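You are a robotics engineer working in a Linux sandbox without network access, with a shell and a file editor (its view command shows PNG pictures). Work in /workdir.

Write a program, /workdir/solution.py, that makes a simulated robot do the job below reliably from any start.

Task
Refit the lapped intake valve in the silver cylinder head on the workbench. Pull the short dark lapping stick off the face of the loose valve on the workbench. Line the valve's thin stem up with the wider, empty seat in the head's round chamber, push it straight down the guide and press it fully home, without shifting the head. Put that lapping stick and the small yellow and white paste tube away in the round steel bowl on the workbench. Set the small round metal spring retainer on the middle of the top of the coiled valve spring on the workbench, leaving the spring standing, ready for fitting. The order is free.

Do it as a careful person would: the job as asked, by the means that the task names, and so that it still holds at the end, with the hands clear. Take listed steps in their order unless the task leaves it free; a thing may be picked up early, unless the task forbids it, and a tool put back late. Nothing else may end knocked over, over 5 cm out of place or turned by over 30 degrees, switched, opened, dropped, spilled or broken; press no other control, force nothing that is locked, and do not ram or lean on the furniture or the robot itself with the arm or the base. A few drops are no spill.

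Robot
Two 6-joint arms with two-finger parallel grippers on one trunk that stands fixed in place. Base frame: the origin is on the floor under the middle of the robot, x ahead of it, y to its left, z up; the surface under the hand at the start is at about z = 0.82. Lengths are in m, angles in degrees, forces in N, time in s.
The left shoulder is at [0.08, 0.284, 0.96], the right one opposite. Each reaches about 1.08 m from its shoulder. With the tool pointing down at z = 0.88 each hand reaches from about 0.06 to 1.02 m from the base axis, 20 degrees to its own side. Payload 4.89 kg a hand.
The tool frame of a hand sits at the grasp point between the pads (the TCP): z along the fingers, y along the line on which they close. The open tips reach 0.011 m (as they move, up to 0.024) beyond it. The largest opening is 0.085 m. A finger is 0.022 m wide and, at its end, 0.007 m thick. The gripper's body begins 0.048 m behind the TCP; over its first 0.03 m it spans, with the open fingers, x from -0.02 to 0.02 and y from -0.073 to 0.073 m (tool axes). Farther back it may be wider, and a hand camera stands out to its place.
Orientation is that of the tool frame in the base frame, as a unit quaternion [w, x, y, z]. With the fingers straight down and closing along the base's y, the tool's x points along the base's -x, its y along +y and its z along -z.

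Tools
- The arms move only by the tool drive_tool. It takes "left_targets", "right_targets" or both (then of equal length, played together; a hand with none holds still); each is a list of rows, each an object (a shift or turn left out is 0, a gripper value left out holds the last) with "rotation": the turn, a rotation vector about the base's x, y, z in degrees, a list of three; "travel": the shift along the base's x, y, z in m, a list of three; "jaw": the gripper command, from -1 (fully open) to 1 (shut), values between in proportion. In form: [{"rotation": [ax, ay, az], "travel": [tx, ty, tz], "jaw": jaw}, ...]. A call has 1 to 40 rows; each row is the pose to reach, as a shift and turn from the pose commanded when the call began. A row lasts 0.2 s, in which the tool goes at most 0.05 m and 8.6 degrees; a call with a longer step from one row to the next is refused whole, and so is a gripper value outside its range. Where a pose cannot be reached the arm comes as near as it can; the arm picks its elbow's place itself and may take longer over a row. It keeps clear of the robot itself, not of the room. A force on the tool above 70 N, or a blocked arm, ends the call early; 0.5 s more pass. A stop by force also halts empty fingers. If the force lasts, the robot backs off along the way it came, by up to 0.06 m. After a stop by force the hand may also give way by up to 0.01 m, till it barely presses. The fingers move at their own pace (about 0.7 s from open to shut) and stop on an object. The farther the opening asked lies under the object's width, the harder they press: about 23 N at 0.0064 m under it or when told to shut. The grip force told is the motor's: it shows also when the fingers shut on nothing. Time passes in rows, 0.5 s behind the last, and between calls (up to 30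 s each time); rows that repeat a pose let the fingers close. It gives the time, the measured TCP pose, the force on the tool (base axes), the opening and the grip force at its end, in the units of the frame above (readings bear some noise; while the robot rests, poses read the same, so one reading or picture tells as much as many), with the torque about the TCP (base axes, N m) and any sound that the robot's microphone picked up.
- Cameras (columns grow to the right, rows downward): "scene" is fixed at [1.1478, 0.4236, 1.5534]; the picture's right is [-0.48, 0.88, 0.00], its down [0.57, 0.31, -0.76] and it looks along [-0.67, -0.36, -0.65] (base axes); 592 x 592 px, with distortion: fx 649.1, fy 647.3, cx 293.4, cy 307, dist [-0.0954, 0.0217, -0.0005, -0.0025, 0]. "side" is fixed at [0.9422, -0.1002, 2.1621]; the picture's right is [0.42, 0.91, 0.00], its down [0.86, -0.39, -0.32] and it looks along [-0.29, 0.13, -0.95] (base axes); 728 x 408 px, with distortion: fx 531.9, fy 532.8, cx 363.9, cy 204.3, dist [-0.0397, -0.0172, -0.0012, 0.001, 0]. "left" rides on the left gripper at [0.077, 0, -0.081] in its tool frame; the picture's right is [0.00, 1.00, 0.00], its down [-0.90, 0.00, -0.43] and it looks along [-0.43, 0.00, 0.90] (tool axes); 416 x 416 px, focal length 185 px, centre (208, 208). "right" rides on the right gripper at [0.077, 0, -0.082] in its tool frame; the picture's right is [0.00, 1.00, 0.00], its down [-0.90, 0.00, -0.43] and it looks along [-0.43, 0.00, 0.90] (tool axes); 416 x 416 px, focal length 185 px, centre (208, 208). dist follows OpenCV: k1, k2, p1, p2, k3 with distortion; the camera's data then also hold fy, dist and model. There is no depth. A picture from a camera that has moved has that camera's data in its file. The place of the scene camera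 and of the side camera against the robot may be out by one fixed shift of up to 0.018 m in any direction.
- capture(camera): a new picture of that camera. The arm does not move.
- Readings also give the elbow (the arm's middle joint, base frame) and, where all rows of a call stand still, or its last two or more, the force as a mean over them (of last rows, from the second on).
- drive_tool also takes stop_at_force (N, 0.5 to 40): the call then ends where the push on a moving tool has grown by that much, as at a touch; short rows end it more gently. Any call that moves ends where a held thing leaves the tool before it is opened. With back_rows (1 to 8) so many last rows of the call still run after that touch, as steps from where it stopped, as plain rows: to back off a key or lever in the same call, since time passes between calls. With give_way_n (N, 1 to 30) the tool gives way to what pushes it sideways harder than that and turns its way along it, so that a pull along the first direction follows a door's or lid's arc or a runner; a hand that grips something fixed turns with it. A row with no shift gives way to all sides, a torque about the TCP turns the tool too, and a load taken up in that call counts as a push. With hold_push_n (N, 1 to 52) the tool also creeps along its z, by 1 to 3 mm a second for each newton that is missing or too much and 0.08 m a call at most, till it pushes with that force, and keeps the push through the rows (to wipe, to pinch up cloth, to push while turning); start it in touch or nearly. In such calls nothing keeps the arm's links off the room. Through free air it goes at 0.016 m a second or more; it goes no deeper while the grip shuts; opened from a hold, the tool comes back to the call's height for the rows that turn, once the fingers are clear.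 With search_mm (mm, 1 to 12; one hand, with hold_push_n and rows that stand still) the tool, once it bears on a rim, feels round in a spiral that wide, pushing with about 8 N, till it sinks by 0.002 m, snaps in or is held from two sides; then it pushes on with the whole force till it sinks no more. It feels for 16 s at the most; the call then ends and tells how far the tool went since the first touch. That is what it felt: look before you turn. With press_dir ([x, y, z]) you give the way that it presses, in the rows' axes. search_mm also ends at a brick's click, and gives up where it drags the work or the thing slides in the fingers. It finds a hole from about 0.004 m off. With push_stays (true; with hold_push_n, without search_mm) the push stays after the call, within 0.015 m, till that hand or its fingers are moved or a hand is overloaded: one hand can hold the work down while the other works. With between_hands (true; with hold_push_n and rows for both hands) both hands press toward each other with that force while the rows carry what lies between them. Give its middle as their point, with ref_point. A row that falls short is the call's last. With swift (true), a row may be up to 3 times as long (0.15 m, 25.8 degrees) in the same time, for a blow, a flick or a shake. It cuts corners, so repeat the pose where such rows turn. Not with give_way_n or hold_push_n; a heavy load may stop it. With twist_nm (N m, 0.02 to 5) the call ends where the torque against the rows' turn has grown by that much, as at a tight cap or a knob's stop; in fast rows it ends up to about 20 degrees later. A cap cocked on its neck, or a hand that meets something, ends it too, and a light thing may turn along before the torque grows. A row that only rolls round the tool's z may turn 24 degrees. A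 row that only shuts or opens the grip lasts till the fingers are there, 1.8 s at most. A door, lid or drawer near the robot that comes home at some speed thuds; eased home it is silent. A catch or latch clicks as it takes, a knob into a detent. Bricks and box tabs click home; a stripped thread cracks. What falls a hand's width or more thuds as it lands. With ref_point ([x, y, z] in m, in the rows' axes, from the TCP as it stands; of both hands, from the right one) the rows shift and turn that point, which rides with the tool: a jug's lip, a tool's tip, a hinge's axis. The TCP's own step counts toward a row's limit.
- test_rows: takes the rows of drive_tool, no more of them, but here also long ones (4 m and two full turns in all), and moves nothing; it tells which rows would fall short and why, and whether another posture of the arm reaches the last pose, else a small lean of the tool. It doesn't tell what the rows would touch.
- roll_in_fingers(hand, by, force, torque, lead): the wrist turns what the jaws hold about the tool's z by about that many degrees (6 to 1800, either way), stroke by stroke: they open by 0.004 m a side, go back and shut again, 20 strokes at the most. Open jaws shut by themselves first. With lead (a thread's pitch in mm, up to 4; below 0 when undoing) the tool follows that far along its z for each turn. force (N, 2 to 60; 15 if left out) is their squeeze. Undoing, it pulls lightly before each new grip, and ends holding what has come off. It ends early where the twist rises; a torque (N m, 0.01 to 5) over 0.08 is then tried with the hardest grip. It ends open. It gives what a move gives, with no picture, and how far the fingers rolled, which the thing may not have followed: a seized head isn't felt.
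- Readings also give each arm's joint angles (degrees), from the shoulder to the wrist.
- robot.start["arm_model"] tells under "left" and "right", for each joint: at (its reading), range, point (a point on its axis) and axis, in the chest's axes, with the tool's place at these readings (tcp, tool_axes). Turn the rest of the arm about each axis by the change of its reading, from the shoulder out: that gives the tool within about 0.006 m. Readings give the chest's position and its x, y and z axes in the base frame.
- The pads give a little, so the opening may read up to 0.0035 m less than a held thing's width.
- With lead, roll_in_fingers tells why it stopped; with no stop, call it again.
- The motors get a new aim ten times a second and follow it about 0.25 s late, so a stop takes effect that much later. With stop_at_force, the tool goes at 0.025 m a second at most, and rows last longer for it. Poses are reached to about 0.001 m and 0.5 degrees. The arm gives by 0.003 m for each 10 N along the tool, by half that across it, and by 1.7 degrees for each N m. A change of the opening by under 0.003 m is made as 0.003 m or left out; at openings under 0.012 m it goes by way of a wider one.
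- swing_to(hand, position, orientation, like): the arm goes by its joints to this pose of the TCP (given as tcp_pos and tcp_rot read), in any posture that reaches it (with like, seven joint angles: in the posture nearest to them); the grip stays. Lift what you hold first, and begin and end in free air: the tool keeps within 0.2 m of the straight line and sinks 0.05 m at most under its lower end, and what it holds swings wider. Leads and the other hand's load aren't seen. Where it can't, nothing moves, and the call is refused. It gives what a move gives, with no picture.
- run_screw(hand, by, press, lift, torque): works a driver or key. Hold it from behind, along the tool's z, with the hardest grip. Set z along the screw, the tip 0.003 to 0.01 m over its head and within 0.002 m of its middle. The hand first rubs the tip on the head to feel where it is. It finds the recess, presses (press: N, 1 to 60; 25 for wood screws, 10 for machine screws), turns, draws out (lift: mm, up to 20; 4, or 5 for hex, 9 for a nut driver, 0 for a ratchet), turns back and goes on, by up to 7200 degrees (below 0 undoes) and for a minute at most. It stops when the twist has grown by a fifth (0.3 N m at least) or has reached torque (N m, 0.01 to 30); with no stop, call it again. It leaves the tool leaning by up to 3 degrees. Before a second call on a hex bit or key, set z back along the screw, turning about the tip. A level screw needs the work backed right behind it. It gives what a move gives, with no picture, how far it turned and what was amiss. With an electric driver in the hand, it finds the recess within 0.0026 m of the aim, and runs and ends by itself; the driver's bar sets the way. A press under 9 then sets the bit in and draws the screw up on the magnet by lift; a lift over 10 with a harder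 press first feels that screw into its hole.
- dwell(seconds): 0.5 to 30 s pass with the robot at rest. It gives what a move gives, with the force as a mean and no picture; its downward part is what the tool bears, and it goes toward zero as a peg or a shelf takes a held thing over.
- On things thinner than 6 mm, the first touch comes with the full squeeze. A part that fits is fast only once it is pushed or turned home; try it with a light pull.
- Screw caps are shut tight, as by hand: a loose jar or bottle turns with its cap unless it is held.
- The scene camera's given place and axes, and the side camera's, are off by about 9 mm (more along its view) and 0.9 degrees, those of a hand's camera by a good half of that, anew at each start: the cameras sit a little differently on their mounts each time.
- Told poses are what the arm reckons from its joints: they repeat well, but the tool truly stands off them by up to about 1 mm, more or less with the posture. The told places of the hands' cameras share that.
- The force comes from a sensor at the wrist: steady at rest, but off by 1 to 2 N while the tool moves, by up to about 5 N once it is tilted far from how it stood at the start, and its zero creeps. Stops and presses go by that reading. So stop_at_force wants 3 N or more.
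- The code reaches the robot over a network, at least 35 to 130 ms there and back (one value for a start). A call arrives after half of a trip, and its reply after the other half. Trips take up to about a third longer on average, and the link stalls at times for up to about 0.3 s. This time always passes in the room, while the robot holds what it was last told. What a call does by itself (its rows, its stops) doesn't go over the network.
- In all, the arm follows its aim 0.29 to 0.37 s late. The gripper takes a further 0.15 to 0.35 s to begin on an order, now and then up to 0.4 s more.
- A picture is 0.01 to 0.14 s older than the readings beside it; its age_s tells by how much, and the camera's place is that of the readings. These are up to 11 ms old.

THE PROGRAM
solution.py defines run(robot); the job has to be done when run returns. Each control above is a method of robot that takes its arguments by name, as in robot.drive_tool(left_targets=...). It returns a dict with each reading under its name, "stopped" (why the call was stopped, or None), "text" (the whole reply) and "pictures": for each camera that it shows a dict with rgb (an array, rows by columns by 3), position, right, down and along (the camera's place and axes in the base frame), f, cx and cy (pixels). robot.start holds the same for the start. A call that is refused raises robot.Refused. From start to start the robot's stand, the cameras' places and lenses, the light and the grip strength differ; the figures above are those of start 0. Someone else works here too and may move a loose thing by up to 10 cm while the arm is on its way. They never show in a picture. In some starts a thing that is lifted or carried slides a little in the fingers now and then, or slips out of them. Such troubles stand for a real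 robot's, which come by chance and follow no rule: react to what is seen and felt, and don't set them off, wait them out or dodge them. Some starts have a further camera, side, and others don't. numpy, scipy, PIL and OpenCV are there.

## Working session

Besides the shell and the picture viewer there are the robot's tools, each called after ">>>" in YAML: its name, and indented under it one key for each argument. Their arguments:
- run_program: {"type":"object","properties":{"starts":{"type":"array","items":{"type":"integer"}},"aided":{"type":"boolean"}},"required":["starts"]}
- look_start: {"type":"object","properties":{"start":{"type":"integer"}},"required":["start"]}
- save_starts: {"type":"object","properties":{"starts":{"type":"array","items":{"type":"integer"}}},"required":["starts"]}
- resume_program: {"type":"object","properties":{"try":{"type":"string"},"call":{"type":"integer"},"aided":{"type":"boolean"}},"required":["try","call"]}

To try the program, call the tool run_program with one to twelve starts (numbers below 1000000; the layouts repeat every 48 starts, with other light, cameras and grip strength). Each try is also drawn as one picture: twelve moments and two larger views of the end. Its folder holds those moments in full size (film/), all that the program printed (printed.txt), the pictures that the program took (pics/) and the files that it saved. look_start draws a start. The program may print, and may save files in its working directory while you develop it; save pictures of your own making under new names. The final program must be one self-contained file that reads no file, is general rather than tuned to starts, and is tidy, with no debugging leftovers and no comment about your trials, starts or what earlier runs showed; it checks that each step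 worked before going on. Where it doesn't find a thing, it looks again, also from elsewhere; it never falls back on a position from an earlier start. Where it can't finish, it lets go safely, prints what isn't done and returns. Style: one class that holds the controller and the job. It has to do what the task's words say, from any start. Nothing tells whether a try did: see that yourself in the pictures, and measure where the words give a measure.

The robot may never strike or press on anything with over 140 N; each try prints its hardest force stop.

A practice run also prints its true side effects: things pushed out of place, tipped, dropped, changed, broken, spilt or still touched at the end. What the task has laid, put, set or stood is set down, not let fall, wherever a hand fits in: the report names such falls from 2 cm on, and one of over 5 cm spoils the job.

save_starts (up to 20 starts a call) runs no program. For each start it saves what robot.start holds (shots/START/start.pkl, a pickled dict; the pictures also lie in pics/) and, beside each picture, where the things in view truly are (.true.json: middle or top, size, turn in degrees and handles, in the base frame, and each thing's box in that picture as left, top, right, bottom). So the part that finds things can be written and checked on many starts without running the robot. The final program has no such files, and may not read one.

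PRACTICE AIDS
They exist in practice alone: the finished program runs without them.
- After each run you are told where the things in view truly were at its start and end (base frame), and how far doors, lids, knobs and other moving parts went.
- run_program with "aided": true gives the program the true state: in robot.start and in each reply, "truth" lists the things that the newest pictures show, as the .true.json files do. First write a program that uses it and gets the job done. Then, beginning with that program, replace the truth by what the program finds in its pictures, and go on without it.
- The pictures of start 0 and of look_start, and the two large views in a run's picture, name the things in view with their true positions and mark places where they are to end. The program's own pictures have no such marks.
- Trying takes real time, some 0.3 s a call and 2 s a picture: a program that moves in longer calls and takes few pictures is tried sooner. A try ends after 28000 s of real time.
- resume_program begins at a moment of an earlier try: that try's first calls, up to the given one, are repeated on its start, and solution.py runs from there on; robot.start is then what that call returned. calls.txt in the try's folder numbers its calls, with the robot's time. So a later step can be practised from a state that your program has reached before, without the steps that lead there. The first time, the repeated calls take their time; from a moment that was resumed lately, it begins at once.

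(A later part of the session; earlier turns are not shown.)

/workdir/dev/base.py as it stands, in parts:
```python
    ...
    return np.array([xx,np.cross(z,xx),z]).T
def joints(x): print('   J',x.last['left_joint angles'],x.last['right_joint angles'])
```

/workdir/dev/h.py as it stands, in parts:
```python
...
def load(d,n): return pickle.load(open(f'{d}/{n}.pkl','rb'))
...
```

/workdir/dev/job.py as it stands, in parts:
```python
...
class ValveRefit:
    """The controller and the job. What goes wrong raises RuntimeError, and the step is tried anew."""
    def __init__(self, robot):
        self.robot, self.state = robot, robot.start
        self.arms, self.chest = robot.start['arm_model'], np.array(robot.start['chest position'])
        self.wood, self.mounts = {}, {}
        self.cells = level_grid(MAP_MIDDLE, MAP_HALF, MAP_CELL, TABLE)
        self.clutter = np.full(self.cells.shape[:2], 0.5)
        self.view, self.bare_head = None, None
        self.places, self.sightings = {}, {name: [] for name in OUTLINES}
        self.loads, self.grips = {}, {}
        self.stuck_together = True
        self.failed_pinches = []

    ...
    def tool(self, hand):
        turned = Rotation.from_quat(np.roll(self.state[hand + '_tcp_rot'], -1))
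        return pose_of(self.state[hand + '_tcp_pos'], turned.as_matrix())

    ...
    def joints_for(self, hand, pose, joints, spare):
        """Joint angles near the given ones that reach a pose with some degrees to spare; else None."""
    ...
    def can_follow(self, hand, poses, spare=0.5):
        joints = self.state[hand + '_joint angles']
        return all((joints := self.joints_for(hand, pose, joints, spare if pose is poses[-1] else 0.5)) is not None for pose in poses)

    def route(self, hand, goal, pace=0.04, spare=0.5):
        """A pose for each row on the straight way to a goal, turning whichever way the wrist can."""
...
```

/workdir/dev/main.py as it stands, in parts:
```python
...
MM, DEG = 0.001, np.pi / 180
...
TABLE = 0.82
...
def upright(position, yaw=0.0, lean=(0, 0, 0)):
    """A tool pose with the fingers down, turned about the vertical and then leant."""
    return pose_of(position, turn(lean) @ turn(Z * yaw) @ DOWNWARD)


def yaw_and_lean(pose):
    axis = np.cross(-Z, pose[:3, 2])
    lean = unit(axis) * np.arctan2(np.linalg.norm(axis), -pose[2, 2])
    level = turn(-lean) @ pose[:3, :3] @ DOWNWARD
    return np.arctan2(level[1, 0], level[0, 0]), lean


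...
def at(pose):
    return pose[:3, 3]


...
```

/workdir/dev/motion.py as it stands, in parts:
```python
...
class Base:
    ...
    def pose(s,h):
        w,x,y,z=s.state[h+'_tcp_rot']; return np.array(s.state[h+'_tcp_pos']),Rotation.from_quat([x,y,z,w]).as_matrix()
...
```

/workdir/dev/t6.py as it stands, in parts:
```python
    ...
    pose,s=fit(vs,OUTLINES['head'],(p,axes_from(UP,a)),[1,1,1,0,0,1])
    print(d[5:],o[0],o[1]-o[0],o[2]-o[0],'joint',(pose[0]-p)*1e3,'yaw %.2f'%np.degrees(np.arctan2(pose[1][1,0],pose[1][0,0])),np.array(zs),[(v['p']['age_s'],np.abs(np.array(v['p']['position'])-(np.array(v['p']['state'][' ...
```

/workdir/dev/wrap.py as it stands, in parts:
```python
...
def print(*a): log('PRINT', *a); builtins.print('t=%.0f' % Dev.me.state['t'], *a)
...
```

```bash
cd /workdir; sed -n 421,900p dev/job.py
```

```text
        for opening in set(openings):
            room[openings == opening] = self.leeways(np.array(poses)[openings == opening], opening)
        index = self.best(hand, poses, room)
        pinch, opening = poses[index], openings[index]
        self.failed_pinches.append(pinch)
        befores = [pinch @ shift(z=-back) for back in (0.04, 0.06, 0.08, 0.1, 0.13)]
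        before = self.choose(hand, befores, opening)
        self.travel(hand, before, opening)
        if self.move(hand, pinch, pace=0.003, guard=3):
            self.back_off(hand, MM)
        try:
            if self.tool(hand)[2, 3] > pinch[2, 3] + 0.008:
                raise RuntimeError(f'the {hand} hand cannot get at the {name}')
            self.grip(hand, name, place, 0.003, opening)
        except RuntimeError:
            self.move(hand, before, pace=0.01)
            raise
        if surface == TABLE:
            middle = middle_of(name, place)
            way = (self.open_ground(middle, 0.04) - middle) * (1, 1, 0)
            self.move(hand, shift(*way + 0.004 * Z) @ self.tool(hand), pace=0.004, guard=5)
        self.lay_aside(hand)

    def pick_up(self, name, favourite):
        """Find a thing and take it properly, and tell with which hand."""
        opening = GRASPS[name][2] * MM
        for _ in range(3):
            if self.fallen_on_head(name):
                self.fetch_out('right', name, self.places['head'][2, 3])
            hand = self.find(name, favourite)
            if poses := [pose for pose in self.grasps(name) if self.untried(pose)]:
                grasp = self.choose(hand, poses, opening)
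                if self.gaps(hand, [grasp], opening)[0] > 0:
                    self.take(hand, name, grasp)
                    return hand
            self.fetch_out(hand, name)
        raise RuntimeError(f'the {name} cannot be got clear of other things')

    def set_down(self, hand, pose, leeway):
        """Lower a load toward a tool pose until it rests, no higher than leeway above it, and let go."""
        if not (self.move(hand, shift(z=0.008) @ pose, pace=0.004, guard=3)
                or self.move(hand, shift(z=-0.006) @ pose, pace=0.001, guard=3)) or self.tool(hand)[2, 3] > pose[2, 3] + leeway:
            self.rise(hand, 0.02)
            raise RuntimeError(f'the {self.loads[hand]} does not come to rest where it should')
        self.release(hand, 0.006)
        self.rise(hand, 0.03)

    def lay_aside(self, hand, near=None):
        """Lay a load on a free part of the bench."""
        height, slope = RESTS[self.loads[hand]]
        point = self.free_spots(at(self.tool(hand)) if near is None else near)[0] + height * MM * Z
        poses = [pose_of(point, turn(Z * yaw)) @ spin(Y, -(slope or 0)) @ inverse(self.grips[hand]) for yaw in YAWS + np.pi]
        if poses[0][2, 2] > -0.5:
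            poses = [upright(point + 0.055 * Z, yaw) @ spin(Y, 50) for yaw in YAWS]
        pose = self.choose(hand, poses)
        self.travel(hand, shift(z=0.03) @ pose)
        self.move(hand, shift(z=-0.03) @ pose, pace=0.003, guard=3)
        self.release(hand, 0.008)
        self.back_off(hand, 0.04)

    # ------------------------------------------------------------ tube and stick

    def in_bowl(self, hand, name):
        self.find('bowl', hand)
        bowl = self.places['bowl']
        return any(score > 0.48 and np.linalg.norm((middle_of(name, pose) - at(bowl))[:2]) < 0.04
                   for pose, score in spot(self.view, name, at(bowl), 0.06, TABLE + 3 * MM))

    def put_away(self, name):
        """Lay the tube or the stick on the bowl's floor, side by side."""
        hand = self.holder(name)
        if hand is None:
            if name in self.places and apart(self.places[name], self.known('bowl')) < 0.12 and self.in_bowl('right', name):
                return
            hand = self.pick_up(name, 'right')
        for _ in range(3):
            middle, (height, slope) = at(self.known('bowl')) * (1, 1, 0), RESTS[name]
            berth = (pose_along(middle, middle - self.arms[hand]['point'][0], Z)
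                     @ shift(0, 0.021 if name == 'stick' else -0.01, TABLE + (height + 3) * MM))
            rest = spin(Y, -slope) @ shift(*-middle_of(name, np.eye(4))) @ inverse(self.grips[hand])
            poses = [berth @ spin(Y, -lean) @ spin(Z, yaw) @ rest for lean in range(0, 35, 4) for yaw in (180, 0)]
            pose = self.choose(hand, [pose for pose in poses if self.reaches(hand, shift(z=0.075) @ pose)] or poses)
            self.travel(hand, shift(z=0.075) @ pose)
            if self.still_there(hand, 'bowl', 0.008) is not None:
                self.set_down(hand, pose, 0.03)
                if self.in_bowl(hand, name):
                    del self.places[name]
                    return
                break
            self.find('bowl', hand)
        raise RuntimeError(f'the {name} is not seen in the bowl')

    # ------------------------------------------------------------ the valve

    def hold_by_stem(self, name):
        """Get the valve into the left hand with its tip toward the camera, if need be by way of the bench."""
        for _ in range(3):
            if self.holder(name) is None:
                self.pick_up(name, 'left')
            if self.holder(name) == 'left' and self.grips['left'][0, 0] > 0.98:
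                return
            self.lay_aside(self.holder(name))
        raise RuntimeError('the left hand cannot get a good hold of the valve')

    def meeting(self, near):
        """Poses of the valve at which both hands, leaning apart, have room: for the pull and the hand-over."""
        for point, yaw in itertools.product(self.free_spots(near)[:40], (155, 170, 140)):
            pull = pose_of(point + 0.033 * Z, turn(Z * yaw * DEG)) @ spin(X, 45)
            hand_over = shift(z=0.025) @ pull @ spin(Z, -90)
            needs = {'left': [pull @ ON_STEM, hand_over @ ON_STEM],
                     'right': [pull @ ON_STICK, pull @ shift(-0.05) @ ON_STICK]
                     + [hand_over @ ON_RIM @ spin(Z, roll) for roll in (0, 60, -60, -90)]}
            if all(self.gaps(hand, poses, 0.04).min() > 0.01 and all(self.reaches(hand, pose) for pose in poses)
                   for hand, poses in needs.items()):
                return pull, hand_over
        raise RuntimeError('there is no room for both hands')

    def approach(self, hand, pose, opening):
        """Come to a pose near the other hand, from its own side and along the fingers."""
        self.park(hand)
        self.travel(hand, pose @ shift(z=-0.08), opening)
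        self.move(hand, pose)

    def valve_in_left_hand(self, sights, spread):
        """The valve's pose as the views show it. If they don't, it is laid down, to be taken afresh."""
        pose, score = fit(sights, self.carried('left'), spread)
        if score < 0.4:
            self.park('right')
            self.lay_aside('left')
            raise RuntimeError('the valve has shifted in the left hand')
        self.grips['left'] = inverse(self.tool('left')) @ pose
        return pose

    def pull_stick_off(self, name):
        if not self.stuck_together:
            return
        self.hold_by_stem(name)
        pull = self.meeting(at(self.carried('left')))[0]
        self.travel('left', pull @ inverse(self.grips['left']))
        self.approach('right', pull @ ON_STICK @ shift(z=-0.035), 0.025)
        valve = self.valve_in_left_hand([(between_fingers(self.look('right')), VALVE + SHAFT)], (4, 0, 3, 0, 6, 0))
        if self.move('right', valve @ ON_STICK, pace=0.005, guard=8):
            raise RuntimeError('the right hand cannot get at the stick')
        self.grip('right', 'stick', valve @ spin(X, -90), 0.006, 0.013)
        try:
            self.move('right', valve @ shift(-0.05) @ ON_STICK, pace=0.005)
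        except RuntimeError:
            if self.stuck_together and self.loads == {'right': 'stick'}:
                self.loads['right'] = name
            raise
        self.note_parting()
        self.move('right', upright(at(valve @ shift(-0.09)) + 0.03 * Z, yaw_and_lean(valve @ ON_STEM)[0]), pace=0.015)

    def hand_over(self):
        """Pass the valve from the left hand to the right, which takes it by the rim."""
        self.hold_by_stem('valve')
        place = self.meeting(at(self.carried('left')))[1]
        self.park('right')
        self.travel('left', place @ inverse(self.grips['left']))
        sights = [(between_fingers(self.look('left')), STEM_END)]
        before = place @ ON_RIM @ shift(z=-0.042)
        self.approach('right', before @ spin(Z, -60), 0.04)
        sights.append((between_fingers(self.look('right')), FACE))
        self.move('right', before)
        sights.append((between_fingers(self.look('right')), FACE))
        valve = self.valve_in_left_hand(sights, (3, 1, 3, 0, 5, 1))
        if self.move('right', valve @ ON_RIM, pace=0.005, guard=8):
            raise RuntimeError('the right hand cannot get at the valve')
        self.grip('right', 'valve', valve, 0.021, 0.027)
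        del self.loads['left']
        self.set_jaws('left', 0.03)
        self.back_off('left', 0.04)

    def measure_stem(self):
        """Find where the stem is in the right hand, by rolling it in front of the left camera.

        Each view gives its offset to one side; what the views have in common is the camera's own error.
        """
        start, sides, offsets, depths = self.tool('right'), [], [], []
        for roll in (0, 60, -90):
            self.move('right', start @ spin(Z, roll))
            view, tool, valve = self.look('left'), self.tool('right'), self.carried('right')
            facing = pose_along(at(valve), valve[:3, 0], at(view['pose']) - at(valve))
            pose, score = fit([(view, STEM)], facing, (3, 2, 0, 0, 0, 4))
            if score < 0.35:
                raise RuntimeError('the stem is not seen in the right hand')
            side, ends = tool[:3, :3].T @ facing[:3, 1], moved(inverse(tool) @ pose, [(0, 0, 0), TIP])
            sides.append([*side[:2], 1])
            offsets.append(ends[:, :2] @ side[:2])
            depths.append(ends[:, 2])
        face, tip = np.c_[np.linalg.solve(sides, offsets)[:2].T, np.median(depths, 0)]
        self.grips['right'] = pose_along(face, tip - face, X)
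        self.back_off('left', 0.05)
        self.park('left')

    def with_tip_at(self, point):
        """The pose of the right hand in which the valve hangs straight down with its tip at a point."""
        return pose_along(point, -Z, -X) @ shift(*-TIP) @ inverse(self.grips['right'])

    def feel_for_guide(self, mouth):
        """Dab at the floor of the port, each time where the guide is now likeliest, until the tip sinks in."""
        cells = level_grid(mouth, 5 * MM, 0.2 * MM, mouth[2])
        belief = np.exp(-np.linalg.norm(cells - mouth, axis=2) / (0.7 * MM))
        for _ in range(20):
            aim = cells[np.unravel_index(blur(belief, 3).argmax(), belief.shape)]
            self.move('right', self.with_tip_at(aim + 5 * MM * Z), pace=0.01)
            self.move('right', self.with_tip_at(aim - 7 * MM * Z), pace=0.001, guard=4)
            tip = moved(self.carried('right'), TIP)
            if tip[2] < mouth[2] - 4 * MM:
                return True
            belief *= 1 - 0.95 * np.exp(-(np.linalg.norm((cells - tip)[..., :2], axis=2) / MM) ** 4)
            self.rise('right', 3 * MM)
        return False

    def insert(self):
        """Push the stem straight down the guide until the fingers meet the deck, and let the valve go."""
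        for _ in range(3):
            guide = at(self.known('head'))
            self.travel('right', self.with_tip_at(guide + 0.015 * Z))
            if (head := self.still_there('right', 'head', 0.003)) is not None:
                break
            self.find('head', 'right')
        else:
            raise RuntimeError('the head does not stay in its place')
        guide = (guide + at(head)) / 2
        if self.feel_for_guide(guide - GUIDE_DEPTH * Z):
            depth = self.carried('right')[2, 3] - guide[2] - 0.002
            self.move('right', shift(z=-depth) @ self.tool('right'), pace=0.002, guard=8)
        if self.carried('right')[2, 3] > guide[2] + 0.012:
            self.move('right', self.with_tip_at(guide + 0.015 * Z), pace=0.01)
            raise RuntimeError('the stem does not go down the guide')
        self.rise('right', MM)
        self.release('right', 0.01)
        self.rise('right', 0.02)

    def seated(self):
        self.find('head', 'right')
        return fit([(self.view, SEATED)], self.places['head'], (0.5, 0.5, 0, 0, 0, 0))[1] > 0.6

    def press_home(self):
        """Press on the valve's face with shut fingers, and tell whether it is down on its seat."""
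        home = self.places['head'] @ shift(z=finger_reach(0) - SEAT_DEPTH)
        home = self.choose('right', [home @ spin(Y, 180), home @ spin(X, 180)], 0)
        self.travel('right', shift(z=0.03) @ home, 0)
        self.set_jaws('right', 0)
        pressed = self.move('right', shift(z=-0.012) @ home, pace=0.002, guard=18)
        height = self.tool('right')[2, 3] - home[2, 3]
        self.rise('right', 0.035)
        return pressed and height < 0.002

    def fit_valve(self, name):
        if self.holder(name) or not self.seated():
            if self.holder(name) == 'right' and self.grips['right'][2, 0] > 0.8:
                place = self.meeting(at(self.carried('right')))[1]
                self.travel('right', place @ ON_RIM)
                self.approach('left', place @ ON_STEM @ shift(z=-0.04), 0.03)
            else:
                self.hand_over()
            self.measure_stem()
            self.insert()
        if not (self.press_home() and self.seated()):
            raise RuntimeError('the valve is not home')

    # ------------------------------------------------------------ the retainer

    def retainer_on_spring(self, hand):
        """The retainer's pose if it lies on the spring; else None."""
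        spring = self.known('spring')
        place = self.inspect(hand, 'retainer', spring, spring[2, 3])
        return place if place is not None and apart(place, spring) < 0.01 else None

    def turn_over(self, hand):
        """Tip the retainer onto its flange: take it with the hand leaning one way and let go leaning the other."""
        self.lay_aside(hand, np.array([0.3, 0.1 * SIDES[hand], TABLE]))
        hand = self.find('retainer', hand)
        place, corner = self.places['retainer'], shift(0.011, 0, finger_reach(0.02))
        over = spin(Y, 72) @ shift(0.011, 0, -finger_reach(0.02))
        end = self.choose(hand, [upright(at(place), yaw) @ over for yaw in np.multiply((90, -90, 60, -60, 30, -30), DEG)], 0.03)
        start = shift(z=-MM) @ end @ inverse(over) @ spin(Y, -46) @ inverse(corner)
        self.travel(hand, shift(z=0.03) @ start, 0.034)
        if self.move(hand, start, pace=0.002, guard=3):
            self.rise(hand, MM)
        self.grip(hand, 'retainer', place, 0.016, 0.023)
        self.travel(hand, shift(z=0.015) @ end)
        self.move(hand, end, pace=0.002, guard=3)
        self.release(hand, 0.014)
        self.rise(hand, 0.04)

    def set_retainer(self, name):
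        hand = self.holder(name) or 'left'
        for _ in range(6):
            if hand not in self.loads:
                if (place := self.retainer_on_spring(hand)) is None:
                    self.find('spring', hand)
                    hand = self.pick_up(name, hand)
                elif apart(place, self.places['spring']) < 1.5 * MM:
                    return
                else:
                    self.places[name] = place
                    self.take(hand, name, self.choose(hand, self.grasps(name)))
            if self.width(hand) > 0.016:
                self.turn_over(hand)
                continue
            top = at(self.places['spring']) + RESTS[name][0] * MM * Z
            pose = self.choose(hand, [pose_of(top, turn(Z * yaw)) @ inverse(self.grips[hand]) for yaw in YAWS])
            self.travel(hand, shift(z=0.018) @ pose @ shift(-0.025))
            if self.still_there(hand, 'spring', 0.003) is None:
                self.find('spring', hand)
            else:
                self.move(hand, shift(z=0.016) @ pose, pace=0.015)
                self.set_down(hand, pose, 0.008)
        raise RuntimeError('the retainer is not on the middle of the spring')

    # ------------------------------------------------------------ the whole job

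    def get_ready(self):
        """Set up the cameras, look the bench over and find what the hands must keep clear of."""
        for hand in SIDES:
            self.calibrate(hand)
            self.park(hand)
        for view in self.sweep(np.array([0.36, -0.33, TABLE])):
            for name in OUTLINES.keys() - {'valve', 'stick'}:
                self.sightings[name] += spot_all(view, name)
        for name, hand in (('head', 'right'), ('bowl', 'right'), ('spring', 'left')):
            self.attempt(self.find, name, hand)

    def clear_hands(self, keep=()):
        """Lay down all loads but those to keep, and take the empty hands out of the way."""
        for hand in SIDES:
            if hand not in self.loads and self.tool(hand)[2, 3] < TABLE + 0.15:
                self.attempt(self.back_off, hand, 0.04)
            self.park(hand)
        for hand, name in list(self.loads.items()):
            if name not in keep:
                self.lay_aside(hand)
                self.park(hand)

    def attempt(self, action, *arguments):
        try:
            action(*arguments)
        except RuntimeError as trouble:
            print(f'Trouble: {trouble}.')
            return False
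        return True

    def run(self):
        steps = {'tube': (self.put_away, 'the paste tube is not in the bowl'),
                 'valve and stick': (self.pull_stick_off, 'the stick is not off the valve'),
                 'stick': (self.put_away, 'the stick is not in the bowl'),
                 'valve': (self.fit_valve, 'the valve is not home in the head'),
                 'retainer': (self.set_retainer, 'the retainer is not on the spring')}
        tries = dict.fromkeys(steps, TRIES if any(self.attempt(self.get_ready) for _ in range(2)) else 0)
        while due := [name for name in steps if tries[name] and not (self.stuck_together and name in ('stick', 'valve'))]:
            name = min(due, key=lambda name: self.holder(name) is None)
            tries[name] -= 1
            if self.attempt(steps[name][0], name):
                del steps[name]
            else:
                self.attempt(self.clear_hands, [name for name in due if tries[name]])
        any(self.attempt(self.clear_hands) for _ in range(3))
        print('Not done: ' + '; '.join(text for _, text in steps.values()) + '.' if steps else 'All is done.')


def run(robot):
    ValveRefit(robot).run()
```

```bash
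cd /workdir; cat dev/inj.py; cat dev/wrap.py; cat dev/lg.sh; cat dev/build.sh; cat dev/inj.sh; ls; ls runs 2>/dev/null | tail -20
```

```text
# ---- practice only: let things go on purpose to exercise the recovery
import os
RNG = np.random.default_rng(int.from_bytes(os.urandom(4), 'little'))
SCEN = RNG.choice(SCENARIOS)
WHAT = SCEN.split('_')[0]
builtins.print('scenario', SCEN); log('scenario', SCEN)
_follow = Dev.follow
Dev.left_to_drop = 3
def stack(): 
    out = []; f = sys._getframe(1)
    while f: out.append(f.f_code.co_name); f = f.f_back
    return out
def where(s, hand, poses):
    name = s.loads.get(hand); st = stack()
    if name != WHAT or not s.left_to_drop or poses is None: return None
    mid = np.array([middle_of(name, p @ s.grips[hand]) for p in poses])
    if SCEN.endswith('_bowl') and 'put_away' in st:
        d = np.linalg.norm((mid - at(s.places['bowl']))[:, :2], axis=1); k = np.where(d < RNG.uniform(0.08, 0.11))[0]
        return k[0] if len(k) else None
    if SCEN == 'valve_way' and 'insert' in st and np.linalg.norm((mid[0] - mid[-1])[:2]) > 0.04: return RNG.integers(len(poses) // 4, len(poses))
    if SCEN == 'valve_port' and 'feel_for_guide' in st and len(poses) > 2: return RNG.integers(0, len(poses) - 1)
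    if SCEN == 'retainer_way' and 'set_retainer' in st and np.linalg.norm((mid[0] - mid[-1])[:2]) > 0.02: return RNG.integers(len(poses) // 3, len(poses))
def follow(s, hand, poses, opening=None, guard=None):
    k = where(s, hand, poses)
    if k is None: return _follow(s, hand, poses, opening, guard)
    s.left_to_drop -= 1
    _follow(s, hand, poses[:k + 1], opening, guard)
    if SCEN == 'valve_port': _follow(s, hand, [shift(*RNG.normal(size=2) * 0.003) @ s.tool(hand)])
    log('INJECT', ps(s.carried(hand)))
    name = s.loads.pop(hand); s.places[name] = s.carried(hand); T = s.tool(hand)
    s.set_jaws(hand, s.width(hand) + 0.02)
    raise RuntimeError('injected drop of the ' + name)
Dev.follow = follow
NEED = {'tube': ['tube'], 'stick': ['valve and stick', 'stick'], 'valve': ['valve and stick', 'stick', 'valve'], 'retainer': ['retainer']}[WHAT]
def only(fn):
    f = getattr(Dev, fn)
    setattr(Dev, fn, lambda s, name: f(s, name) if name in NEED else s.__setattr__('stuck_together', s.stuck_together and name != 'valve and stick'))
for _n in ('put_away', 'pull_stick_off', 'fit_valve', 'set_retainer'): only(_n)
TRIES = 6
_sweep = Dev.sweep
Dev.sweep = lambda s, near: itertools.islice(_sweep(s, near), 4 if s.places else None)


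# ======================= development wrapper =======================
import pickle, builtins, traceback, sys, time
np.set_printoptions(precision=1, suppress=True, linewidth=200)
_log = open('log.txt', 'w')
def log(*a): _log.write(' '.join(str(x) for x in a) + '\n'); _log.flush()
def print(*a): log('PRINT', *a); builtins.print('t=%.0f' % Dev.me.state['t'], *a)
def mm(p): return np.asarray(p) * 1e3
def ps(p): return '%s yaw %.0f' % (mm(at(p)), np.arctan2(p[1, 0], p[0, 0]) / DEG)
_fit, _spot = fit, spot
def fit(sights, pose, spread):
    p, s = _fit(sights, pose, spread); who = sys._getframe(1).f_code.co_name
    if who != 'spot':
        d = inverse(pose) @ p; log('      fit', who, '%.2f' % s, 'd', mm(at(d)), 'rot', Rotation.from_matrix(d[:3, :3]).as_rotvec() / DEG)
    return p, s
def spot(view, name, *a):
    r = _spot(view, name, *a)
    if r and r[0][1] > 0.5 or a[1] < 0.1: log('      spot', name, view.get('n'), ' | '.join('%.2f %s' % (s, ps(p)) for p, s in r[:2] if s > 0.25))
    return r
class Dev(ValveRefit):
    def __init__(s, robot):
        Dev.me = s; s.n = 0; s.T = {}; s.calls = 0
        super().__init__(robot)
    def call(s, control, **k):
        s.calls += 1
        try: return super().call(control, **k)
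        finally:
            ex = [l for l in s.state['text'].split('\n') if not l.startswith(('t:', 'left_', 'right_', 'chest', 'taken', 'left joints', 'right joints'))]
            if ex: log('      TEXT', [e[:110] for e in ex])
    def follow(s, hand, poses, opening=None, guard=None):
        r = super().follow(hand, poses, opening, guard); T = s.tool(hand); y, l = yaw_and_lean(T)
        who = [sys._getframe(i).f_code.co_name for i in range(1, 6)]; who = [w for w in who if w not in ('move', 'follow', '<genexpr>', 'traced')][:2]
        log('   #%d t=%.0f %s %s yaw %.0f lean %.0f e %s F %s w %.1f %s %s' % (s.calls, s.state['t'], hand[0].upper(), mm(at(T)), y / DEG, np.linalg.norm(l) / DEG, mm(at(T) - at(poses[-1])), s.state[hand + '_wrist_force'], s.width(hand) * 1e3, 'TOUCH' if r else '', '<'.join(who)))
        return r
    def set_jaws(s, hand, o):
        w = super().set_jaws(hand, o); log('   #%d jaws %s %.1f -> %.1f F %s' % (s.calls, hand, o * 1e3, w * 1e3, s.state[hand + '_wrist_force'])); return w
    def picture(s, hand):
        s.call('dwell', seconds=0.5); s.calls += 1
        r = s.robot.capture(camera=hand); pic = r['pictures'][hand]; s.n += 1
        for t in r.get('truth', []):
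            o = s.T.get(t['name'])
            if o and 'centre' in t and np.abs(np.array(o['centre']) - t['centre']).max() > 0.0015 and t['name'] != 'tube cap': log('      MOVED', t['name'], o['centre'], '->', t['centre'], t.get('yaw'), t.get('tilt'))
            s.T[t['name']] = t
        d = dict(pic, state={k: v for k, v in s.state.items() if k not in ('pictures', 'arm_model', 'truth')}, truth=dict(s.T), cam=hand, places=dict(s.places), loads=dict(s.loads), grips=dict(s.grips))
        if hand in s.mounts: d.update(wood=s.wood[hand], mount=s.mounts[hand])
        pickle.dump(d, open('%03d.pkl' % s.n, 'wb')); log('      pic %03d' % s.n, hand)
        pickle.dump({k: getattr(s, k) for k in ('arms', 'chest', 'wood', 'mounts', 'clutter', 'places', 'loads', 'grips', 'stuck_together')}, open('state.pk', 'wb'))
        return pic
    def look(s, hand):
        v = super().look(hand); v['n'] = s.n; return v
def traced(name):
    f = getattr(ValveRefit, name)
    def g(s, *a):
        log(name, *[x for x in a if isinstance(x, str)]); r = f(s, *a)
        if name == 'find': log('   found', a[0], ps(s.places[a[0]]))
        if name == 'calibrate': log('   mount', mm(s.mounts[a[0]][:3]), s.mounts[a[0]][3:] / DEG)
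        if name == 'measure_stem': log('   face', mm(at(s.grips['right'])), 'tip', mm(moved(s.grips['right'], TIP)))
        if name == 'meeting': log('   at', ps(r[0]))
        if name in ('fallen_on_head', 'in_bowl', 'seated', 'press_home'): log('   ->', r)
        return r
    setattr(Dev, name, g)
for _n in 'calibrate find take set_down lay_aside in_bowl put_away meeting pull_stick_off hand_over measure_stem insert seated press_home fit_valve set_retainer clear_hands turn_over fetch_out pick_up fallen_on_head'.split():
    if hasattr(ValveRefit, _n): traced(_n)
def run(robot):
    t = time.process_time()
    try: Dev(robot).run()
    except Exception: print(traceback.format_exc()[-700:])
    import resource; log('cpu', time.process_time() - t, 'MB', resource.getrusage(0).ru_maxrss / 1e3)
#!/bin/sh
# lg.sh run from-pattern nth lines
awk -v p="$2" -v n="$3" '$0 ~ p {c++} c>=n' /workdir/runs/$1/log.txt | grep -v "TEXT \['stopped in row [0-9]* ([a-z]* hand): the force on the tool ch\|<park\|^find \|^pick_up\|^fallen_on\|^clear_hands\|      pic " | sed 's/ e \[[^]]*\]//; s/  */ /g' | cut -c1-150 | head -$4
#!/bin/sh
# usage: build.sh [final | extra.py]
cd /workdir
if [ "$1" = final ]; then cat dev/main.py dev/job.py > solution.py; else cat dev/main.py dev/job.py dev/wrap.py $1 > solution.py; fi
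python3 -m py_compile solution.py && wc -l solution.py
#!/bin/sh
cd /workdir; (echo "SCENARIOS = '$*'.split()"; cat dev/inj.py) > /tmp/inj_extra.py; dev/build.sh /tmp/inj_extra.py; date
__pycache__
dev
pics
runs
shots
solution.py
start0
summ.py
014_start22
014_start23
014_start24
014_start25
014_start26
014_start27
014_start28
014_start29
014_start30
014_start31
015_start20
015_start21
015_start23
015_start25
015_start27
015_start32
015_start33
015_start34
015_start35
015_start36
```

```bash
cd /workdir; dev/lg.sh 015_start21 INJECT 3 75
```

```text
INJECT [619.2 -55.7 976. ] yaw -150
 #266 jaws right 44.7 -> 44.5 F [0.3, 1.2, -0.3]
PRINT Trouble: injected drop of the valve.
fit_valve valve
seated
 #268 t=578 R [ 700.3 -59. 1009.9] yaw 0 lean 0 F [-0.8, 0.4, -0.1] w 44.5 travel<look_down
 MOVED intake valve [0.624, -0.058, 0.961] -> [0.62, -0.049, 0.908] 145.0 33
 spot head 58 1.02 [623.3 -58.3 910. ] yaw 15 | 0.37 [618.2 -78.1 910. ] yaw 110
 found head [623.3 -58.3 910. ] yaw 15
 fit seated 0.17 d [ 4.8 -0.7 0. ] rot [0. 0. 0.]
 -> False
hand_over
 #271 t=582 R [ 700.3 -59. 1009.6] yaw 0 lean 0 F [-0.8, 0.4, -0.1] w 44.5 travel<look_down
 fit spot_on_head 0.45 d [ 0.4 -0.1 1.8] rot [-0. 3. 3.2]
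 fit spot_on_head 0.23 d [ 1.5 -1.4 0.1] rot [-0. 3. 2.3]
 fit spot_on_head 0.42 d [ 2.5 -0.4 0.5] rot [ -0. -10.3 1.3]
 fit spot_on_head 0.62 d [ 0.2 -0.7 -0.3] rot [0. 1.7 2. ]
 fit spot_on_head 0.46 d [ 1.2 1.2 -0.5] rot [-0. -0.9 -1.7]
 -> True
fetch_out right valve
 #274 t=590 R [616.4 -33.4 981.2] yaw 104 lean 0 F [0.6, 0.4, 0.2] w 40.3 travel<fetch_out
 #275 t=593 R [616.7 -34.6 940.9] yaw 103 lean 0 F [-0.6, 0.9, 1.3] w 40.3 fetch_out<g
 #276 jaws right 0.0 -> 24.4 F [-0.6, 1.3, 1.5]
lay_aside right
 #277 t=596 R [616.5 -34.5 991.6] yaw 103 lean 0 F [0.0, 1.0, 0.0] w 24.4 travel<lay_aside
 #278 t=601 R [544.6 119.4 991.6] yaw 2 lean 48 F [1.4, 1.8, -0.3] w 24.4 travel<lay_aside
 #279 t=603 R [545. 119.6 869.4] yaw 2 lean 48 F [1.2, 1.6, -0.2] w 24.4 travel<lay_aside
 #280 t=606 R [545.3 119.7 845.9] yaw 2 lean 48 F [-0.3, 1.4, 1.1] w 24.4 TOUCH lay_aside<g
 #281 jaws right 32.4 -> 33.3 F [0.3, 1.5, -0.3]
 #282 t=608 R [574.5 119.5 872.8] yaw 2 lean 48 F [0.7, 1.8, -0.2] w 32.8 back_off<lay_aside
PRINT Trouble: a place is out of the right hand's reach.
PRINT Trouble: a place is out of the right hand's reach.
PRINT Trouble: a place is out of the right hand's reach.
fit_valve valve
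seated
PRINT Trouble: a place is out of the right hand's reach.
PRINT Trouble: a place is out of the right hand's reach.
PRINT Trouble: a place is out of the right hand's reach.
fit_valve valve
seated
PRINT Trouble: a place is out of the right hand's reach.
PRINT Trouble: a place is out of the right hand's reach.
PRINT Trouble: a place is out of the right hand's reach.
PRINT Trouble: a place is out of the right hand's reach.
PRINT Trouble: a place is out of the right hand's reach.
PRINT Trouble: a place is out of the right hand's reach.
PRINT Trouble: a place is out of the right hand's reach.
PRINT Trouble: a place is out of the right hand's reach.
PRINT Trouble: a place is out of the right hand's reach.
PRINT Not done: the valve is not home in the head.
cpu 138.014117042 MB 236.98
```

```bash
cd /workdir; ls runs/015_start21 | head -100 | tr '\n' ' '; tail -5 runs/015_start21/calls.txt; cat dev/arm.py; python3 - <<'E'
import pickle
d=pickle.load(open('/workdir/runs/015_start21/state.pk','rb'))
a=d['arms']['right']
for k,v in a.items(): print(k,v)
E
```

```text
001.pkl 002.pkl 003.pkl 004.pkl 005.pkl 006.pkl 007.pkl 008.pkl 009.pkl 010.pkl 011.pkl 012.pkl 013.pkl 014.pkl 015.pkl 016.pkl 017.pkl 018.pkl 019.pkl 020.pkl 021.pkl 022.pkl 023.pkl 024.pkl 025.pkl 026.pkl 027.pkl 028.pkl 029.pkl 030.pkl 031.pkl 032.pkl 033.pkl 034.pkl 035.pkl 036.pkl 037.pkl 038.pkl 039.pkl 040.pkl 041.pkl 042.pkl 043.pkl 044.pkl 045.pkl 046.pkl 047.pkl 048.pkl 049.pkl 050.pkl 051.pkl 052.pkl 053.pkl 054.pkl 055.pkl 056.pkl 057.pkl 058.pkl 059.pkl calls.txt film film.png log.txt pics printed.txt solution.py state.pk 278 600.6 s drive_tool
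279 603.2 s drive_tool
280 605.9 s drive_tool
281 607.3 s drive_tool
282 608.4 s drive_tool
ARM={'left': {'at': [-5.17, 3.45, 0.0, 87.61, 91.08, 89.99, -5.17], 'range': [[-170.0, 170.0], [-95.0, 112.0], [0.0, 0.0], [2.0, 164.0], [-66.0, 273.0], [-170.0, 170.0], [-175.0, 175.0]], 'point': [[0.06, 0.42, 0.0], [0.0724, 0.2826, 0.0], [0.0724, 0.2826, 0.0], [0.0861, 0.4153, 0.4242], [0.4765, 0.4506, 0.4169], [0.4879, 0.3241, 0.4169], [0.5875, 0.3331, 0.317]], 'axis': [[0.0, 0.0, -1.0], [-0.0901, 0.9959, 0.0], [0.0, 0.0, 0.0], [-0.0901, 0.9959, 0.0], [0.0901, -0.9959, 0.0], [0.9959, 0.0901, 0.0002], [-0.0002, 0.0001, 1.0]], 'slides': [False, False, False, False, False, False, False], 'tcp': [0.5876, 0.3331, 0.1749], 'tool_axes': [[-1.0, 0.0, -0.0002], [0.0, 1.0, -0.0001], [0.0002, -0.0001, -1.0]]}, 'right': {'at': [22.47, 0.11, 0.0, 82.84, 82.97, 90.0, 22.48], 'range': [[-170.0, 170.0], [-95.0, 112.0], [0.0, 0.0], [2.0, 164.0], [-66.0, 273.0], [-170.0, 170.0], [-175.0, 175.0]], 'point': [[0.06, -0.42, 0.0], [0.0073, -0.2925, 0.0], [0.0073, -0.2925, 0.0], [0.0581, -0.4132, 0.425], [0.4176, -0.2645, 0.4731], [0.369, -0.1472, 0.4731], [0.4615, -0.1089, 0.3732]], 'axis': [[0.0, 0.0, 1.0], [-0.3822, 0.9241, 0.0], [0.0, 0.0, 0.0], [-0.3822, 0.9241, 0.0], [0.3822, -0.9241, 0.0], [-0.9241, -0.3822, -0.0004], [0.0004, 0.0001, -1.0]], 'slides': [False, False, False, False, False, False, False], 'tcp': [0.4615, -0.1089, 0.2311], 'tool_axes': [[-1.0, 0.0001, -0.0004], [0.0001, 1.0, 0.0001], [0.0004, 0.0001, -1.0]]}}
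at [14.04, 4.36, 0.0, 87.64, 91.97, 90.05, 14.04]
range [[-170.0, 170.0], [-95.0, 112.0], [0.0, 0.0], [2.0, 164.0], [-66.0, 273.0], [-170.0, 170.0], [-175.0, 175.0]]
point [[0.06, -0.42, 0.0], [0.0265, -0.2861, 0.0], [0.0265, -0.2861, 0.0], [0.0897, -0.4054, 0.4238], [0.4697, -0.3103, 0.41], [0.4389, -0.1871, 0.41], [0.5359, -0.163, 0.31]]
axis [[0.0, 0.0, 1.0], [-0.2425, 0.9701, 0.0], [0.0, 0.0, 0.0], [-0.2425, 0.9701, 0.0], [0.2425, -0.9701, 0.0], [-0.9701, -0.2425, 0.0006], [-0.0003, -0.0011, -1.0]]
slides [False, False, False, False, False, False, False]
tcp [0.5359, -0.1631, 0.1679]
tool_axes [[-1.0, 0.0001, 0.0003], [0.0001, 1.0, -0.0011], [-0.0003, -0.0011, -1.0]]
```

```bash
cd /workdir; cat > dev/sim.py <<'E'
# offline stand-in: the program's planning with a state taken from a saved picture
import pickle, numpy as np
exec(open('/workdir/dev/main.py').read()); exec(open('/workdir/dev/job.py').read())
np.set_printoptions(precision=1, suppress=True, linewidth=200)
def load(run, pic):
    S = pickle.load(open(f'/workdir/runs/{run}/state.pk', 'rb')); p = pickle.load(open(f'/workdir/runs/{run}/{pic}.pkl', 'rb'))
    class R: start = dict(p['state'], arm_model=S['arms'], **{'chest position': S['chest']})
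    s = ValveRefit(R); s.state = dict(p['state'])
    for k in ('wood', 'mounts', 'clutter'): setattr(s, k, S[k])
    s.places, s.loads, s.grips = p['places'], p['loads'], p['grips']
    return s, p
def put(s, hand, pose, via=None):
    j = s.state[hand + '_joint angles']
    for q in s.route(hand, pose): j = s.joints_for(hand, q, j, 0.5)
    s.state[hand + '_joint angles'] = j; s.state[hand + '_tcp_pos'] = at(pose); s.state[hand + '_tcp_rot'] = np.roll(Rotation.from_matrix(pose[:3, :3]).as_quat(), 1)
    return j
E
cat > /tmp/a.py <<'E'
exec(open('/workdir/dev/sim.py').read())
s,p=load('015_start21','059')
print(s.state['right_joint angles'])
print(put(s,'right',upright((.6165,-.0345,.9916),103*DEG)))
T=upright((.5446,.1194,.9916),2*DEG,(0,48*DEG,0)); print(T[:3,2]*100)
print(put(s,'right',T))
print(put(s,'right',upright((.5745,.1195,.8728),2*DEG,(0,48*DEG,0))))
home = upright((0.4, -0.5, TABLE + 0.33))
print(s.route('right',home) is None)
j=s.state['right_joint angles']
start=s.tool('right')
(yaw, lean), (last_yaw, last_lean) = yaw_and_lean(start), yaw_and_lean(home)
for t in np.linspace(0,1,18):
    q=upright(at(start)+(at(home)-at(start))*t,yaw,lean*(1-t)); k=s.joints_for('right',q,j,-1000); print(t,k); j=k if k is not None else j
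E
python3 /tmp/a.py
```

```text
[18.9, 33.7, 0.0, 65.3, 98.9, 89.9, 18.8]
[ 23.3  26.1   0.   79.9 106.   90.  -79.7]
[-74.3   0.  -66.9]Traceback (most recent call last):
  File "/tmp/a.py", line 6, in <module>
    print(put(s,'right',T))
          ~~~^^^^^^^^^^^^^
  File "<string>", line 14, in put
TypeError: 'NoneType' object is not iterable
```

```bash
cd /workdir; cat > /tmp/a.py <<'E'
exec(open('/workdir/dev/sim.py').read())
s,p=load('015_start21','059')
print(put(s,'right',upright((.6165,-.0345,.9916),103*DEG)))
def walk(goal,n=16):
    j=s.state['right_joint angles']; start=s.tool('right')
    (yaw, lean), (last_yaw, last_lean) = yaw_and_lean(start), yaw_and_lean(goal)
    for t in np.linspace(0,1,n):
        q=upright(at(start)+(at(goal)-at(start))*t,yaw+(last_yaw-yaw)*t,lean+(last_lean-lean)*t); k=s.joints_for('right',q,j,-1000); print('%.2f'%t,k); j=k if k is not None else j
    s.state['right_joint angles']=j; s.state['right_tcp_pos']=at(goal); s.state['right_tcp_rot']=np.roll(Rotation.from_matrix(goal[:3, :3]).as_quat(), 1)
walk(upright((.5446,.1194,.9916),2*DEG,(0,48*DEG,0)),8)
walk(upright((.5453,.1194,.8459),2*DEG,(0,48*DEG,0)),8)
walk(upright((.5745,.1194,.8728),2*DEG,(0,48*DEG,0)),4)
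walk(upright((0.4, -0.5, TABLE + 0.33)))
E
python3 /tmp/a.py
```

```text
[ 23.3  26.1   0.   79.9 106.   90.  -79.7]
0.00 [ 23.3  26.1   0.   79.9 106.   90.  -79.7]
0.14 [ 24.4  29.6   0.   73.1  96.5  87.2 -64.4]
0.29 [ 25.4  33.7   0.   65.8  87.1  84.2 -49.4]
0.43 [ 26.3  38.3   0.   58.1  77.8  81.  -34.9]
0.57 [ 27.2  43.4   0.   49.6  68.2  77.8 -20.7]
0.71 [28.2 49.2  0.  40.  58.2 74.6 -7. ]
0.86 [29.1 56.3  0.  28.  46.9 71.3  6.3]
1.00 [30.1 69.2  0.   4.2 29.5 68.1 19.2]
0.00 [30.1 69.2  0.   4.2 29.5 68.1 19.2]
0.14 [30.1 65.5  0.  14.9 36.5 68.1 19.2]
0.29 [30.1 64.3  0.  20.2 40.7 68.1 19.2]
0.43 [30.1 63.9  0.  24.1 44.1 68.1 19.2]
0.57 [30.  63.9  0.  27.2 47.2 68.1 19.2]
0.71 [30.  64.   0.  30.  50.1 68.2 19.2]
0.86 [30.  64.6  0.  31.9 52.6 68.2 19.1]
1.00 [30.  65.3  0.  33.6 55.  68.2 19.1]
0.00 [30.  65.3  0.  33.6 55.  68.2 19.1]
0.33 [29.7 67.1  0.  28.6 51.7 68.4 18.9]
0.67 [29.4 69.3  0.  22.8 48.1 68.6 18.6]
1.00 [29.1 72.6  0.  14.9 43.3 68.8 18.4]
0.00 [29.1 72.6  0.  14.9 43.3 68.8 18.4]
0.07 [27.3 58.7  0.  38.9 56.1 71.1 18.2]
0.13 [25.3 49.5  0.  52.6 63.4 73.5 17.8]
0.20 [23.2 41.7  0.  63.1 68.7 75.8 16.9]
0.27 [20.8 34.6  0.  71.8 72.9 78.2 15.8]
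0.33 [18.2 27.8  0.  79.1 76.2 80.5 14.2]
0.40 [15.2 21.3  0.  85.5 78.8 82.7 12.2]
0.47 [11.9 15.   0.  90.9 80.8 84.9  9.7]
0.53 [ 8.2  8.9  0.  95.5 82.2 86.9  6.6]
0.60 [ 3.9  3.   0.  99.3 83.2 88.7  2.9]
0.67 [ -0.9  -2.7   0.  102.4  83.8  90.3  -1.6]
0.73 [ -6.4  -8.    0.  104.8  84.1  91.4  -6.8]
0.80 [-12.7 -12.8   0.  106.5  84.2  92.1 -12.9]
0.87 [-19.7 -17.1   0.  107.4  84.3  92.1 -19.9]
0.93 [-27.5 -20.6   0.  107.6  84.2  91.5 -27.6]
1.00 [-35.8 -23.2   0.  107.1  83.9  90.  -35.8]
```

```bash
cd /workdir; dev/lg.sh 015_start25 INJECT 1 70
```

```text
INJECT [536.5 168.7 873. ] yaw -0
 #91 jaws left 32.7 -> 33.1 F [-0.7, -0.2, 0.1]
PRINT Trouble: injected drop of the retainer.
 #92 t=232 L [536.4 168.7 938.4] yaw -0 lean 0 F [-0.4, 0.1, -0.1] w 33.1 back_off<attempt
set_retainer retainer
 #94 t=239 L [627.2 179.8 941.5] yaw 0 lean 0 F [-0.7, -0.1, 0.0] w 33.1 travel<look_down
 MOVED spring retainer [0.43, 0.14, 0.823] -> [0.509, 0.151, 0.823] -5.0 180
 spot retainer 28 0.49 [516.1 156.1 858. ] yaw 0 | 0.41 [550.6 179.6 858. ] yaw 0
 #97 t=242 L [593.5 156.1 940.6] yaw -0 lean 0 F [-0.1, -0.2, 0.1] w 33.1 travel<look_down
 spot retainer 29 0.50 [545.7 177.9 858. ] yaw 0 | 0.39 [510.6 152.5 858. ] yaw 0
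 #100 t=244 L [623. 178.3 941.3] yaw 0 lean 0 F [-0.9, -0.5, -0.3] w 33.1 travel<look_down
 spot retainer 30 0.52 [514.9 156.3 858. ] yaw 0 | 0.39 [515.1 156.3 858. ] yaw 0
 #103 t=247 L [592. 155.6 941.3] yaw 0 lean 0 F [-0.4, -0.1, 0.2] w 33.1 travel<look_down
 spot retainer 31 0.42 [510.1 152.6 858. ] yaw 0 | 0.42 [547.3 177.4 858. ] yaw 0
 #106 t=250 L [627.5 180.2 910.4] yaw 0 lean 0 F [-1.0, -0.9, 0.5] w 33.1 travel<look_down
 spot spring 32 0.96 [550.6 179.6 856. ] yaw 0 | 0.38 [557.8 195. 856. ] yaw 0
 found spring [550.6 179.6 856. ] yaw 0
 -> False
 #109 t=253 L [613.4 168.8 905. ] yaw -0 lean 0 F [0.2, 0.1, 0.5] w 33.1 travel<look_down
 spot retainer 33 1.05 [509.3 150.3 822. ] yaw 0 | 0.69 [509.5 150.3 822. ] yaw 0
 #112 t=256 L [585.7 150.2 905.4] yaw 0 lean 0 F [0.4, 0.1, 0.4] w 33.1 travel<look_down
 spot retainer 34 1.06 [509.8 150.5 822. ] yaw 0 | 0.69 [509.6 150.2 822. ] yaw 0
 found retainer [509.8 150.5 822. ] yaw 0
take left retainer
 #115 t=259 L [585.8 150.5 910.5] yaw -0 lean 0 F [-0.1, 0.2, -0.4] w 33.1 travel<take
 #116 t=260 L [509.9 150.7 910.8] yaw 0 lean 0 F [0.0, -0.3, 0.5] w 33.1 travel<take
 #117 t=261 L [510. 150.3 886.8] yaw 0 lean 0 F [-0.1, -0.6, 0.9] w 33.1 travel<take
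 fit <genexpr> 0.21 d [-8.1 -5.2 0. ] rot [0. 0. 0.]
 fit <genexpr> 0.31 d [-0.4 0.1 0. ] rot [ 0. 0. -0.]
 fit <genexpr> 0.71 d [0.8 0. 0. ] rot [ 0. 0. -0.1]
 #120 t=265 L [509.8 150.2 846.7] yaw 0 lean 0 F [-0.5, 0.1, 0.6] w 33.1 take<g
 #121 jaws left 0.0 -> 0.0 F [-0.2, 0.3, 0.6]
 #122 jaws left 33.1 -> 32.9 F [-0.6, 0.1, 0.5]
PRINT Trouble: the left hand missed the retainer.
 #123 t=270 L [509.4 150.5 886.8] yaw 0 lean 0 F [-0.3, 0.0, -0.4] w 32.9 back_off<attempt
set_retainer retainer
 #126 t=277 L [627.5 179.7 941. ] yaw -0 lean 0 F [-0.7, 0.2, 0.7] w 32.9 travel<look_down
 MOVED spring retainer [0.509, 0.151, 0.823] -> [0.58, 0.099, 0.823] -8.0 180
 spot retainer 36 0.55 [574. 113.6 858. ] yaw 0 | 0.39 [550.1 179.6 858. ] yaw 0
 #129 t=281 L [651. 113.6 940.6] yaw 0 lean 0 F [-0.6, 0.4, 0.2] w 32.9 travel<look_down
 spot retainer 37 0.49 [551. 178.1 858. ] yaw 0 | 0.44 [577.7 102.7 858. ] yaw 0
 #132 t=284 L [628.3 178. 941.5] yaw 0 lean 0 F [-0.3, -0.4, 0.0] w 32.9 travel<look_down
 spot retainer 38 0.52 [574. 113.4 858. ] yaw 0 | 0.35 [577.2 120. 858. ] yaw 0
 #135 t=287 L [650.5 113. 940.6] yaw -0 lean 0 F [-0.2, 0.1, 0.2] w 32.9 travel<look_down
 spot retainer 39 0.43 [551.4 177.6 858. ] yaw 0 | 0.42 [577.7 102.5 858. ] yaw 0
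 #138 t=290 L [627.8 179.6 910.8] yaw 0 lean 0 F [0.0, 0.5, 0.4] w 32.9 travel<look_down
 spot spring 40 0.95 [550.5 179.9 856. ] yaw 0 | 0.40 [557.8 194.9 856. ] yaw 0
 found spring [550.5 179.9 856. ] yaw 0
 -> False
 #141 t=293 L [586.7 150.7 905.1] yaw 0 lean 0 F [0.9, 0.5, 0.3] w 32.9 travel<look_down
 spot retainer 41 0.71 [580.8 98.8 822. ] yaw 0 | 0.71 [580.8 98.8 822. ] yaw 0
 #144 t=297 L [657.9 98.8 904.9] yaw -0 lean 0 F [-0.3, -0.4, 0.1] w 32.9 travel<look_down
 spot retainer 42 1.07 [580.5 99.1 822. ] yaw 0 | 0.67 [580.5 98.8 822. ] yaw 0
 found retainer [580.5 99.1 822. ] yaw 0
take left retainer
 #147 t=300 L [581.1 99.4 886.7] yaw 0 lean 0 F [0.3, 0.3, 0.2] w 32.9 travel<take
 fit <genexpr> 0.21 d [-7.7 -5.3 0. ] rot [0. 0. 0.1]
 fit <genexpr> 0.32 d [2.2 0.9 0. ] rot [ 0. 0. -0.]
 fit <genexpr> 0.78 d [ 0.8 -0.1 0. ] rot [0. 0. 0.4]
 #150 t=304 L [580.9 98.9 847.2] yaw 0 lean 0 F [0.2, 0.2, 0.5] w 32.9 take<g
 #151 jaws left 0.0 -> 19.6 F [0.2, 0.2, 0.7]
turn_over left
lay_aside left
 #152 t=307 L [580.8 99. 870.5] yaw 0 lean 0 F [0.3, -0.1, -0.5] w 19.6 travel<lay_aside
 #153 t=312 L [448.9 99.5 869.4] yaw -131 lean 0 F [0.4, 0.1, 0.0] w 19.6 travel<lay_aside
INJECT [449.2 99.7 844.3] yaw -131
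 #154 jaws left 39.6 -> 39.6 F [0.4, 0.1, 0.5]
PRINT Trouble: injected drop of the retainer.
 #155 t=314 L [448.4 99.4 909.8] yaw -131 lean 0 F [0.1, -0.2, -0.1] w 39.6 back_off<attempt
set_retainer retainer
```

```bash
cd /workdir; grep -n "INJECT\|PRINT" runs/015_start27/log.txt; dev/lg.sh 015_start27 "has been moved" 1 30
```

```text
108:INJECT [523.  265.5 872.8] yaw -0
110:PRINT Trouble: injected drop of the retainer.
144:INJECT [549.7 272.5 873. ] yaw -0
146:PRINT Trouble: injected drop of the retainer.
165:INJECT [558.5 291.4 874.3] yaw 0
167:PRINT Trouble: injected drop of the retainer.
198:PRINT Trouble: the retainer has been moved.
225:PRINT Trouble: the retainer has been moved.
252:PRINT Trouble: the retainer has been moved.
257:PRINT Not done: the retainer is not on the spring.
PRINT Trouble: the retainer has been moved.
 #143 t=308 L [557.8 304.8 927.2] yaw 90 lean 0 F [0.7, 0.4, 0.0] w 33.5 back_off<attempt
set_retainer retainer
 #145 t=314 L [628.4 279.4 940.1] yaw -0 lean 0 F [-0.1, 0.4, -0.3] w 33.5 travel<look_down
 spot retainer 39 0.46 [556.9 299.6 858. ] yaw 0 | 0.41 [550.6 279.6 858. ] yaw 0
 #148 t=317 L [628. 279.6 910. ] yaw 0 lean 0 F [0.3, 0.3, 0.7] w 33.5 travel<look_down
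 spot spring 40 0.93 [550.8 279.9 856. ] yaw 0 | 0.38 [557.2 294.6 856. ] yaw 0
 found spring [550.8 279.9 856. ] yaw 0
 -> False
 #151 t=320 L [634.9 305. 905. ] yaw -0 lean 0 F [0.1, 0.0, -0.2] w 33.5 travel<look_down
 spot retainer 41 0.85 [558.1 304.5 822. ] yaw 0 | 0.74 [558.1 304.3 822. ] yaw 0
 found retainer [558.1 304.5 822. ] yaw 0
take left retainer
 #154 t=326 L [558.3 304.2 886.9] yaw 90 lean 0 F [0.2, 0.6, 0.8] w 33.5 travel<take
 fit <genexpr> 0.19 d [-0.2 1.9 0. ] rot [0. 0. 0.4]
 fit <genexpr> 0.45 d [-0.2 1.1 0. ] rot [ 0. 0. -0.4]
 fit <genexpr> 0.40 d [0.1 0.9 0. ] rot [0. 0. 0.2]
PRINT Trouble: the retainer has been moved.
 #157 t=328 L [558.4 304.5 927.2] yaw 90 lean 0 F [0.5, 0.6, -0.3] w 33.5 back_off<attempt
set_retainer retainer
 #159 t=335 L [627.4 279.7 940.8] yaw -0 lean 0 F [-0.1, 0.3, 0.1] w 33.5 travel<look_down
 spot retainer 43 0.44 [556.7 299.5 858. ] yaw 0 | 0.36 [550.6 279.9 858. ] yaw 0
 #162 t=338 L [628.9 280. 910. ] yaw 0 lean 0 F [0.2, 0.3, 0.3] w 33.5 travel<look_down
 spot spring 44 0.92 [550.8 279.9 856. ] yaw 0 | 0.39 [557.5 294.6 856. ] yaw 0
 found spring [550.8 279.9 856. ] yaw 0
 -> False
 #165 t=341 L [635. 305.2 904.7] yaw 0 lean 0 F [0.0, 0.5, 0.8] w 33.5 travel<look_down
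 spot retainer 45 0.81 [558. 304.6 822. ] yaw 0 | 0.73 [558.1 304.3 822. ] yaw 0
 found retainer [558. 304.6 822. ] yaw 0
take left retainer
```

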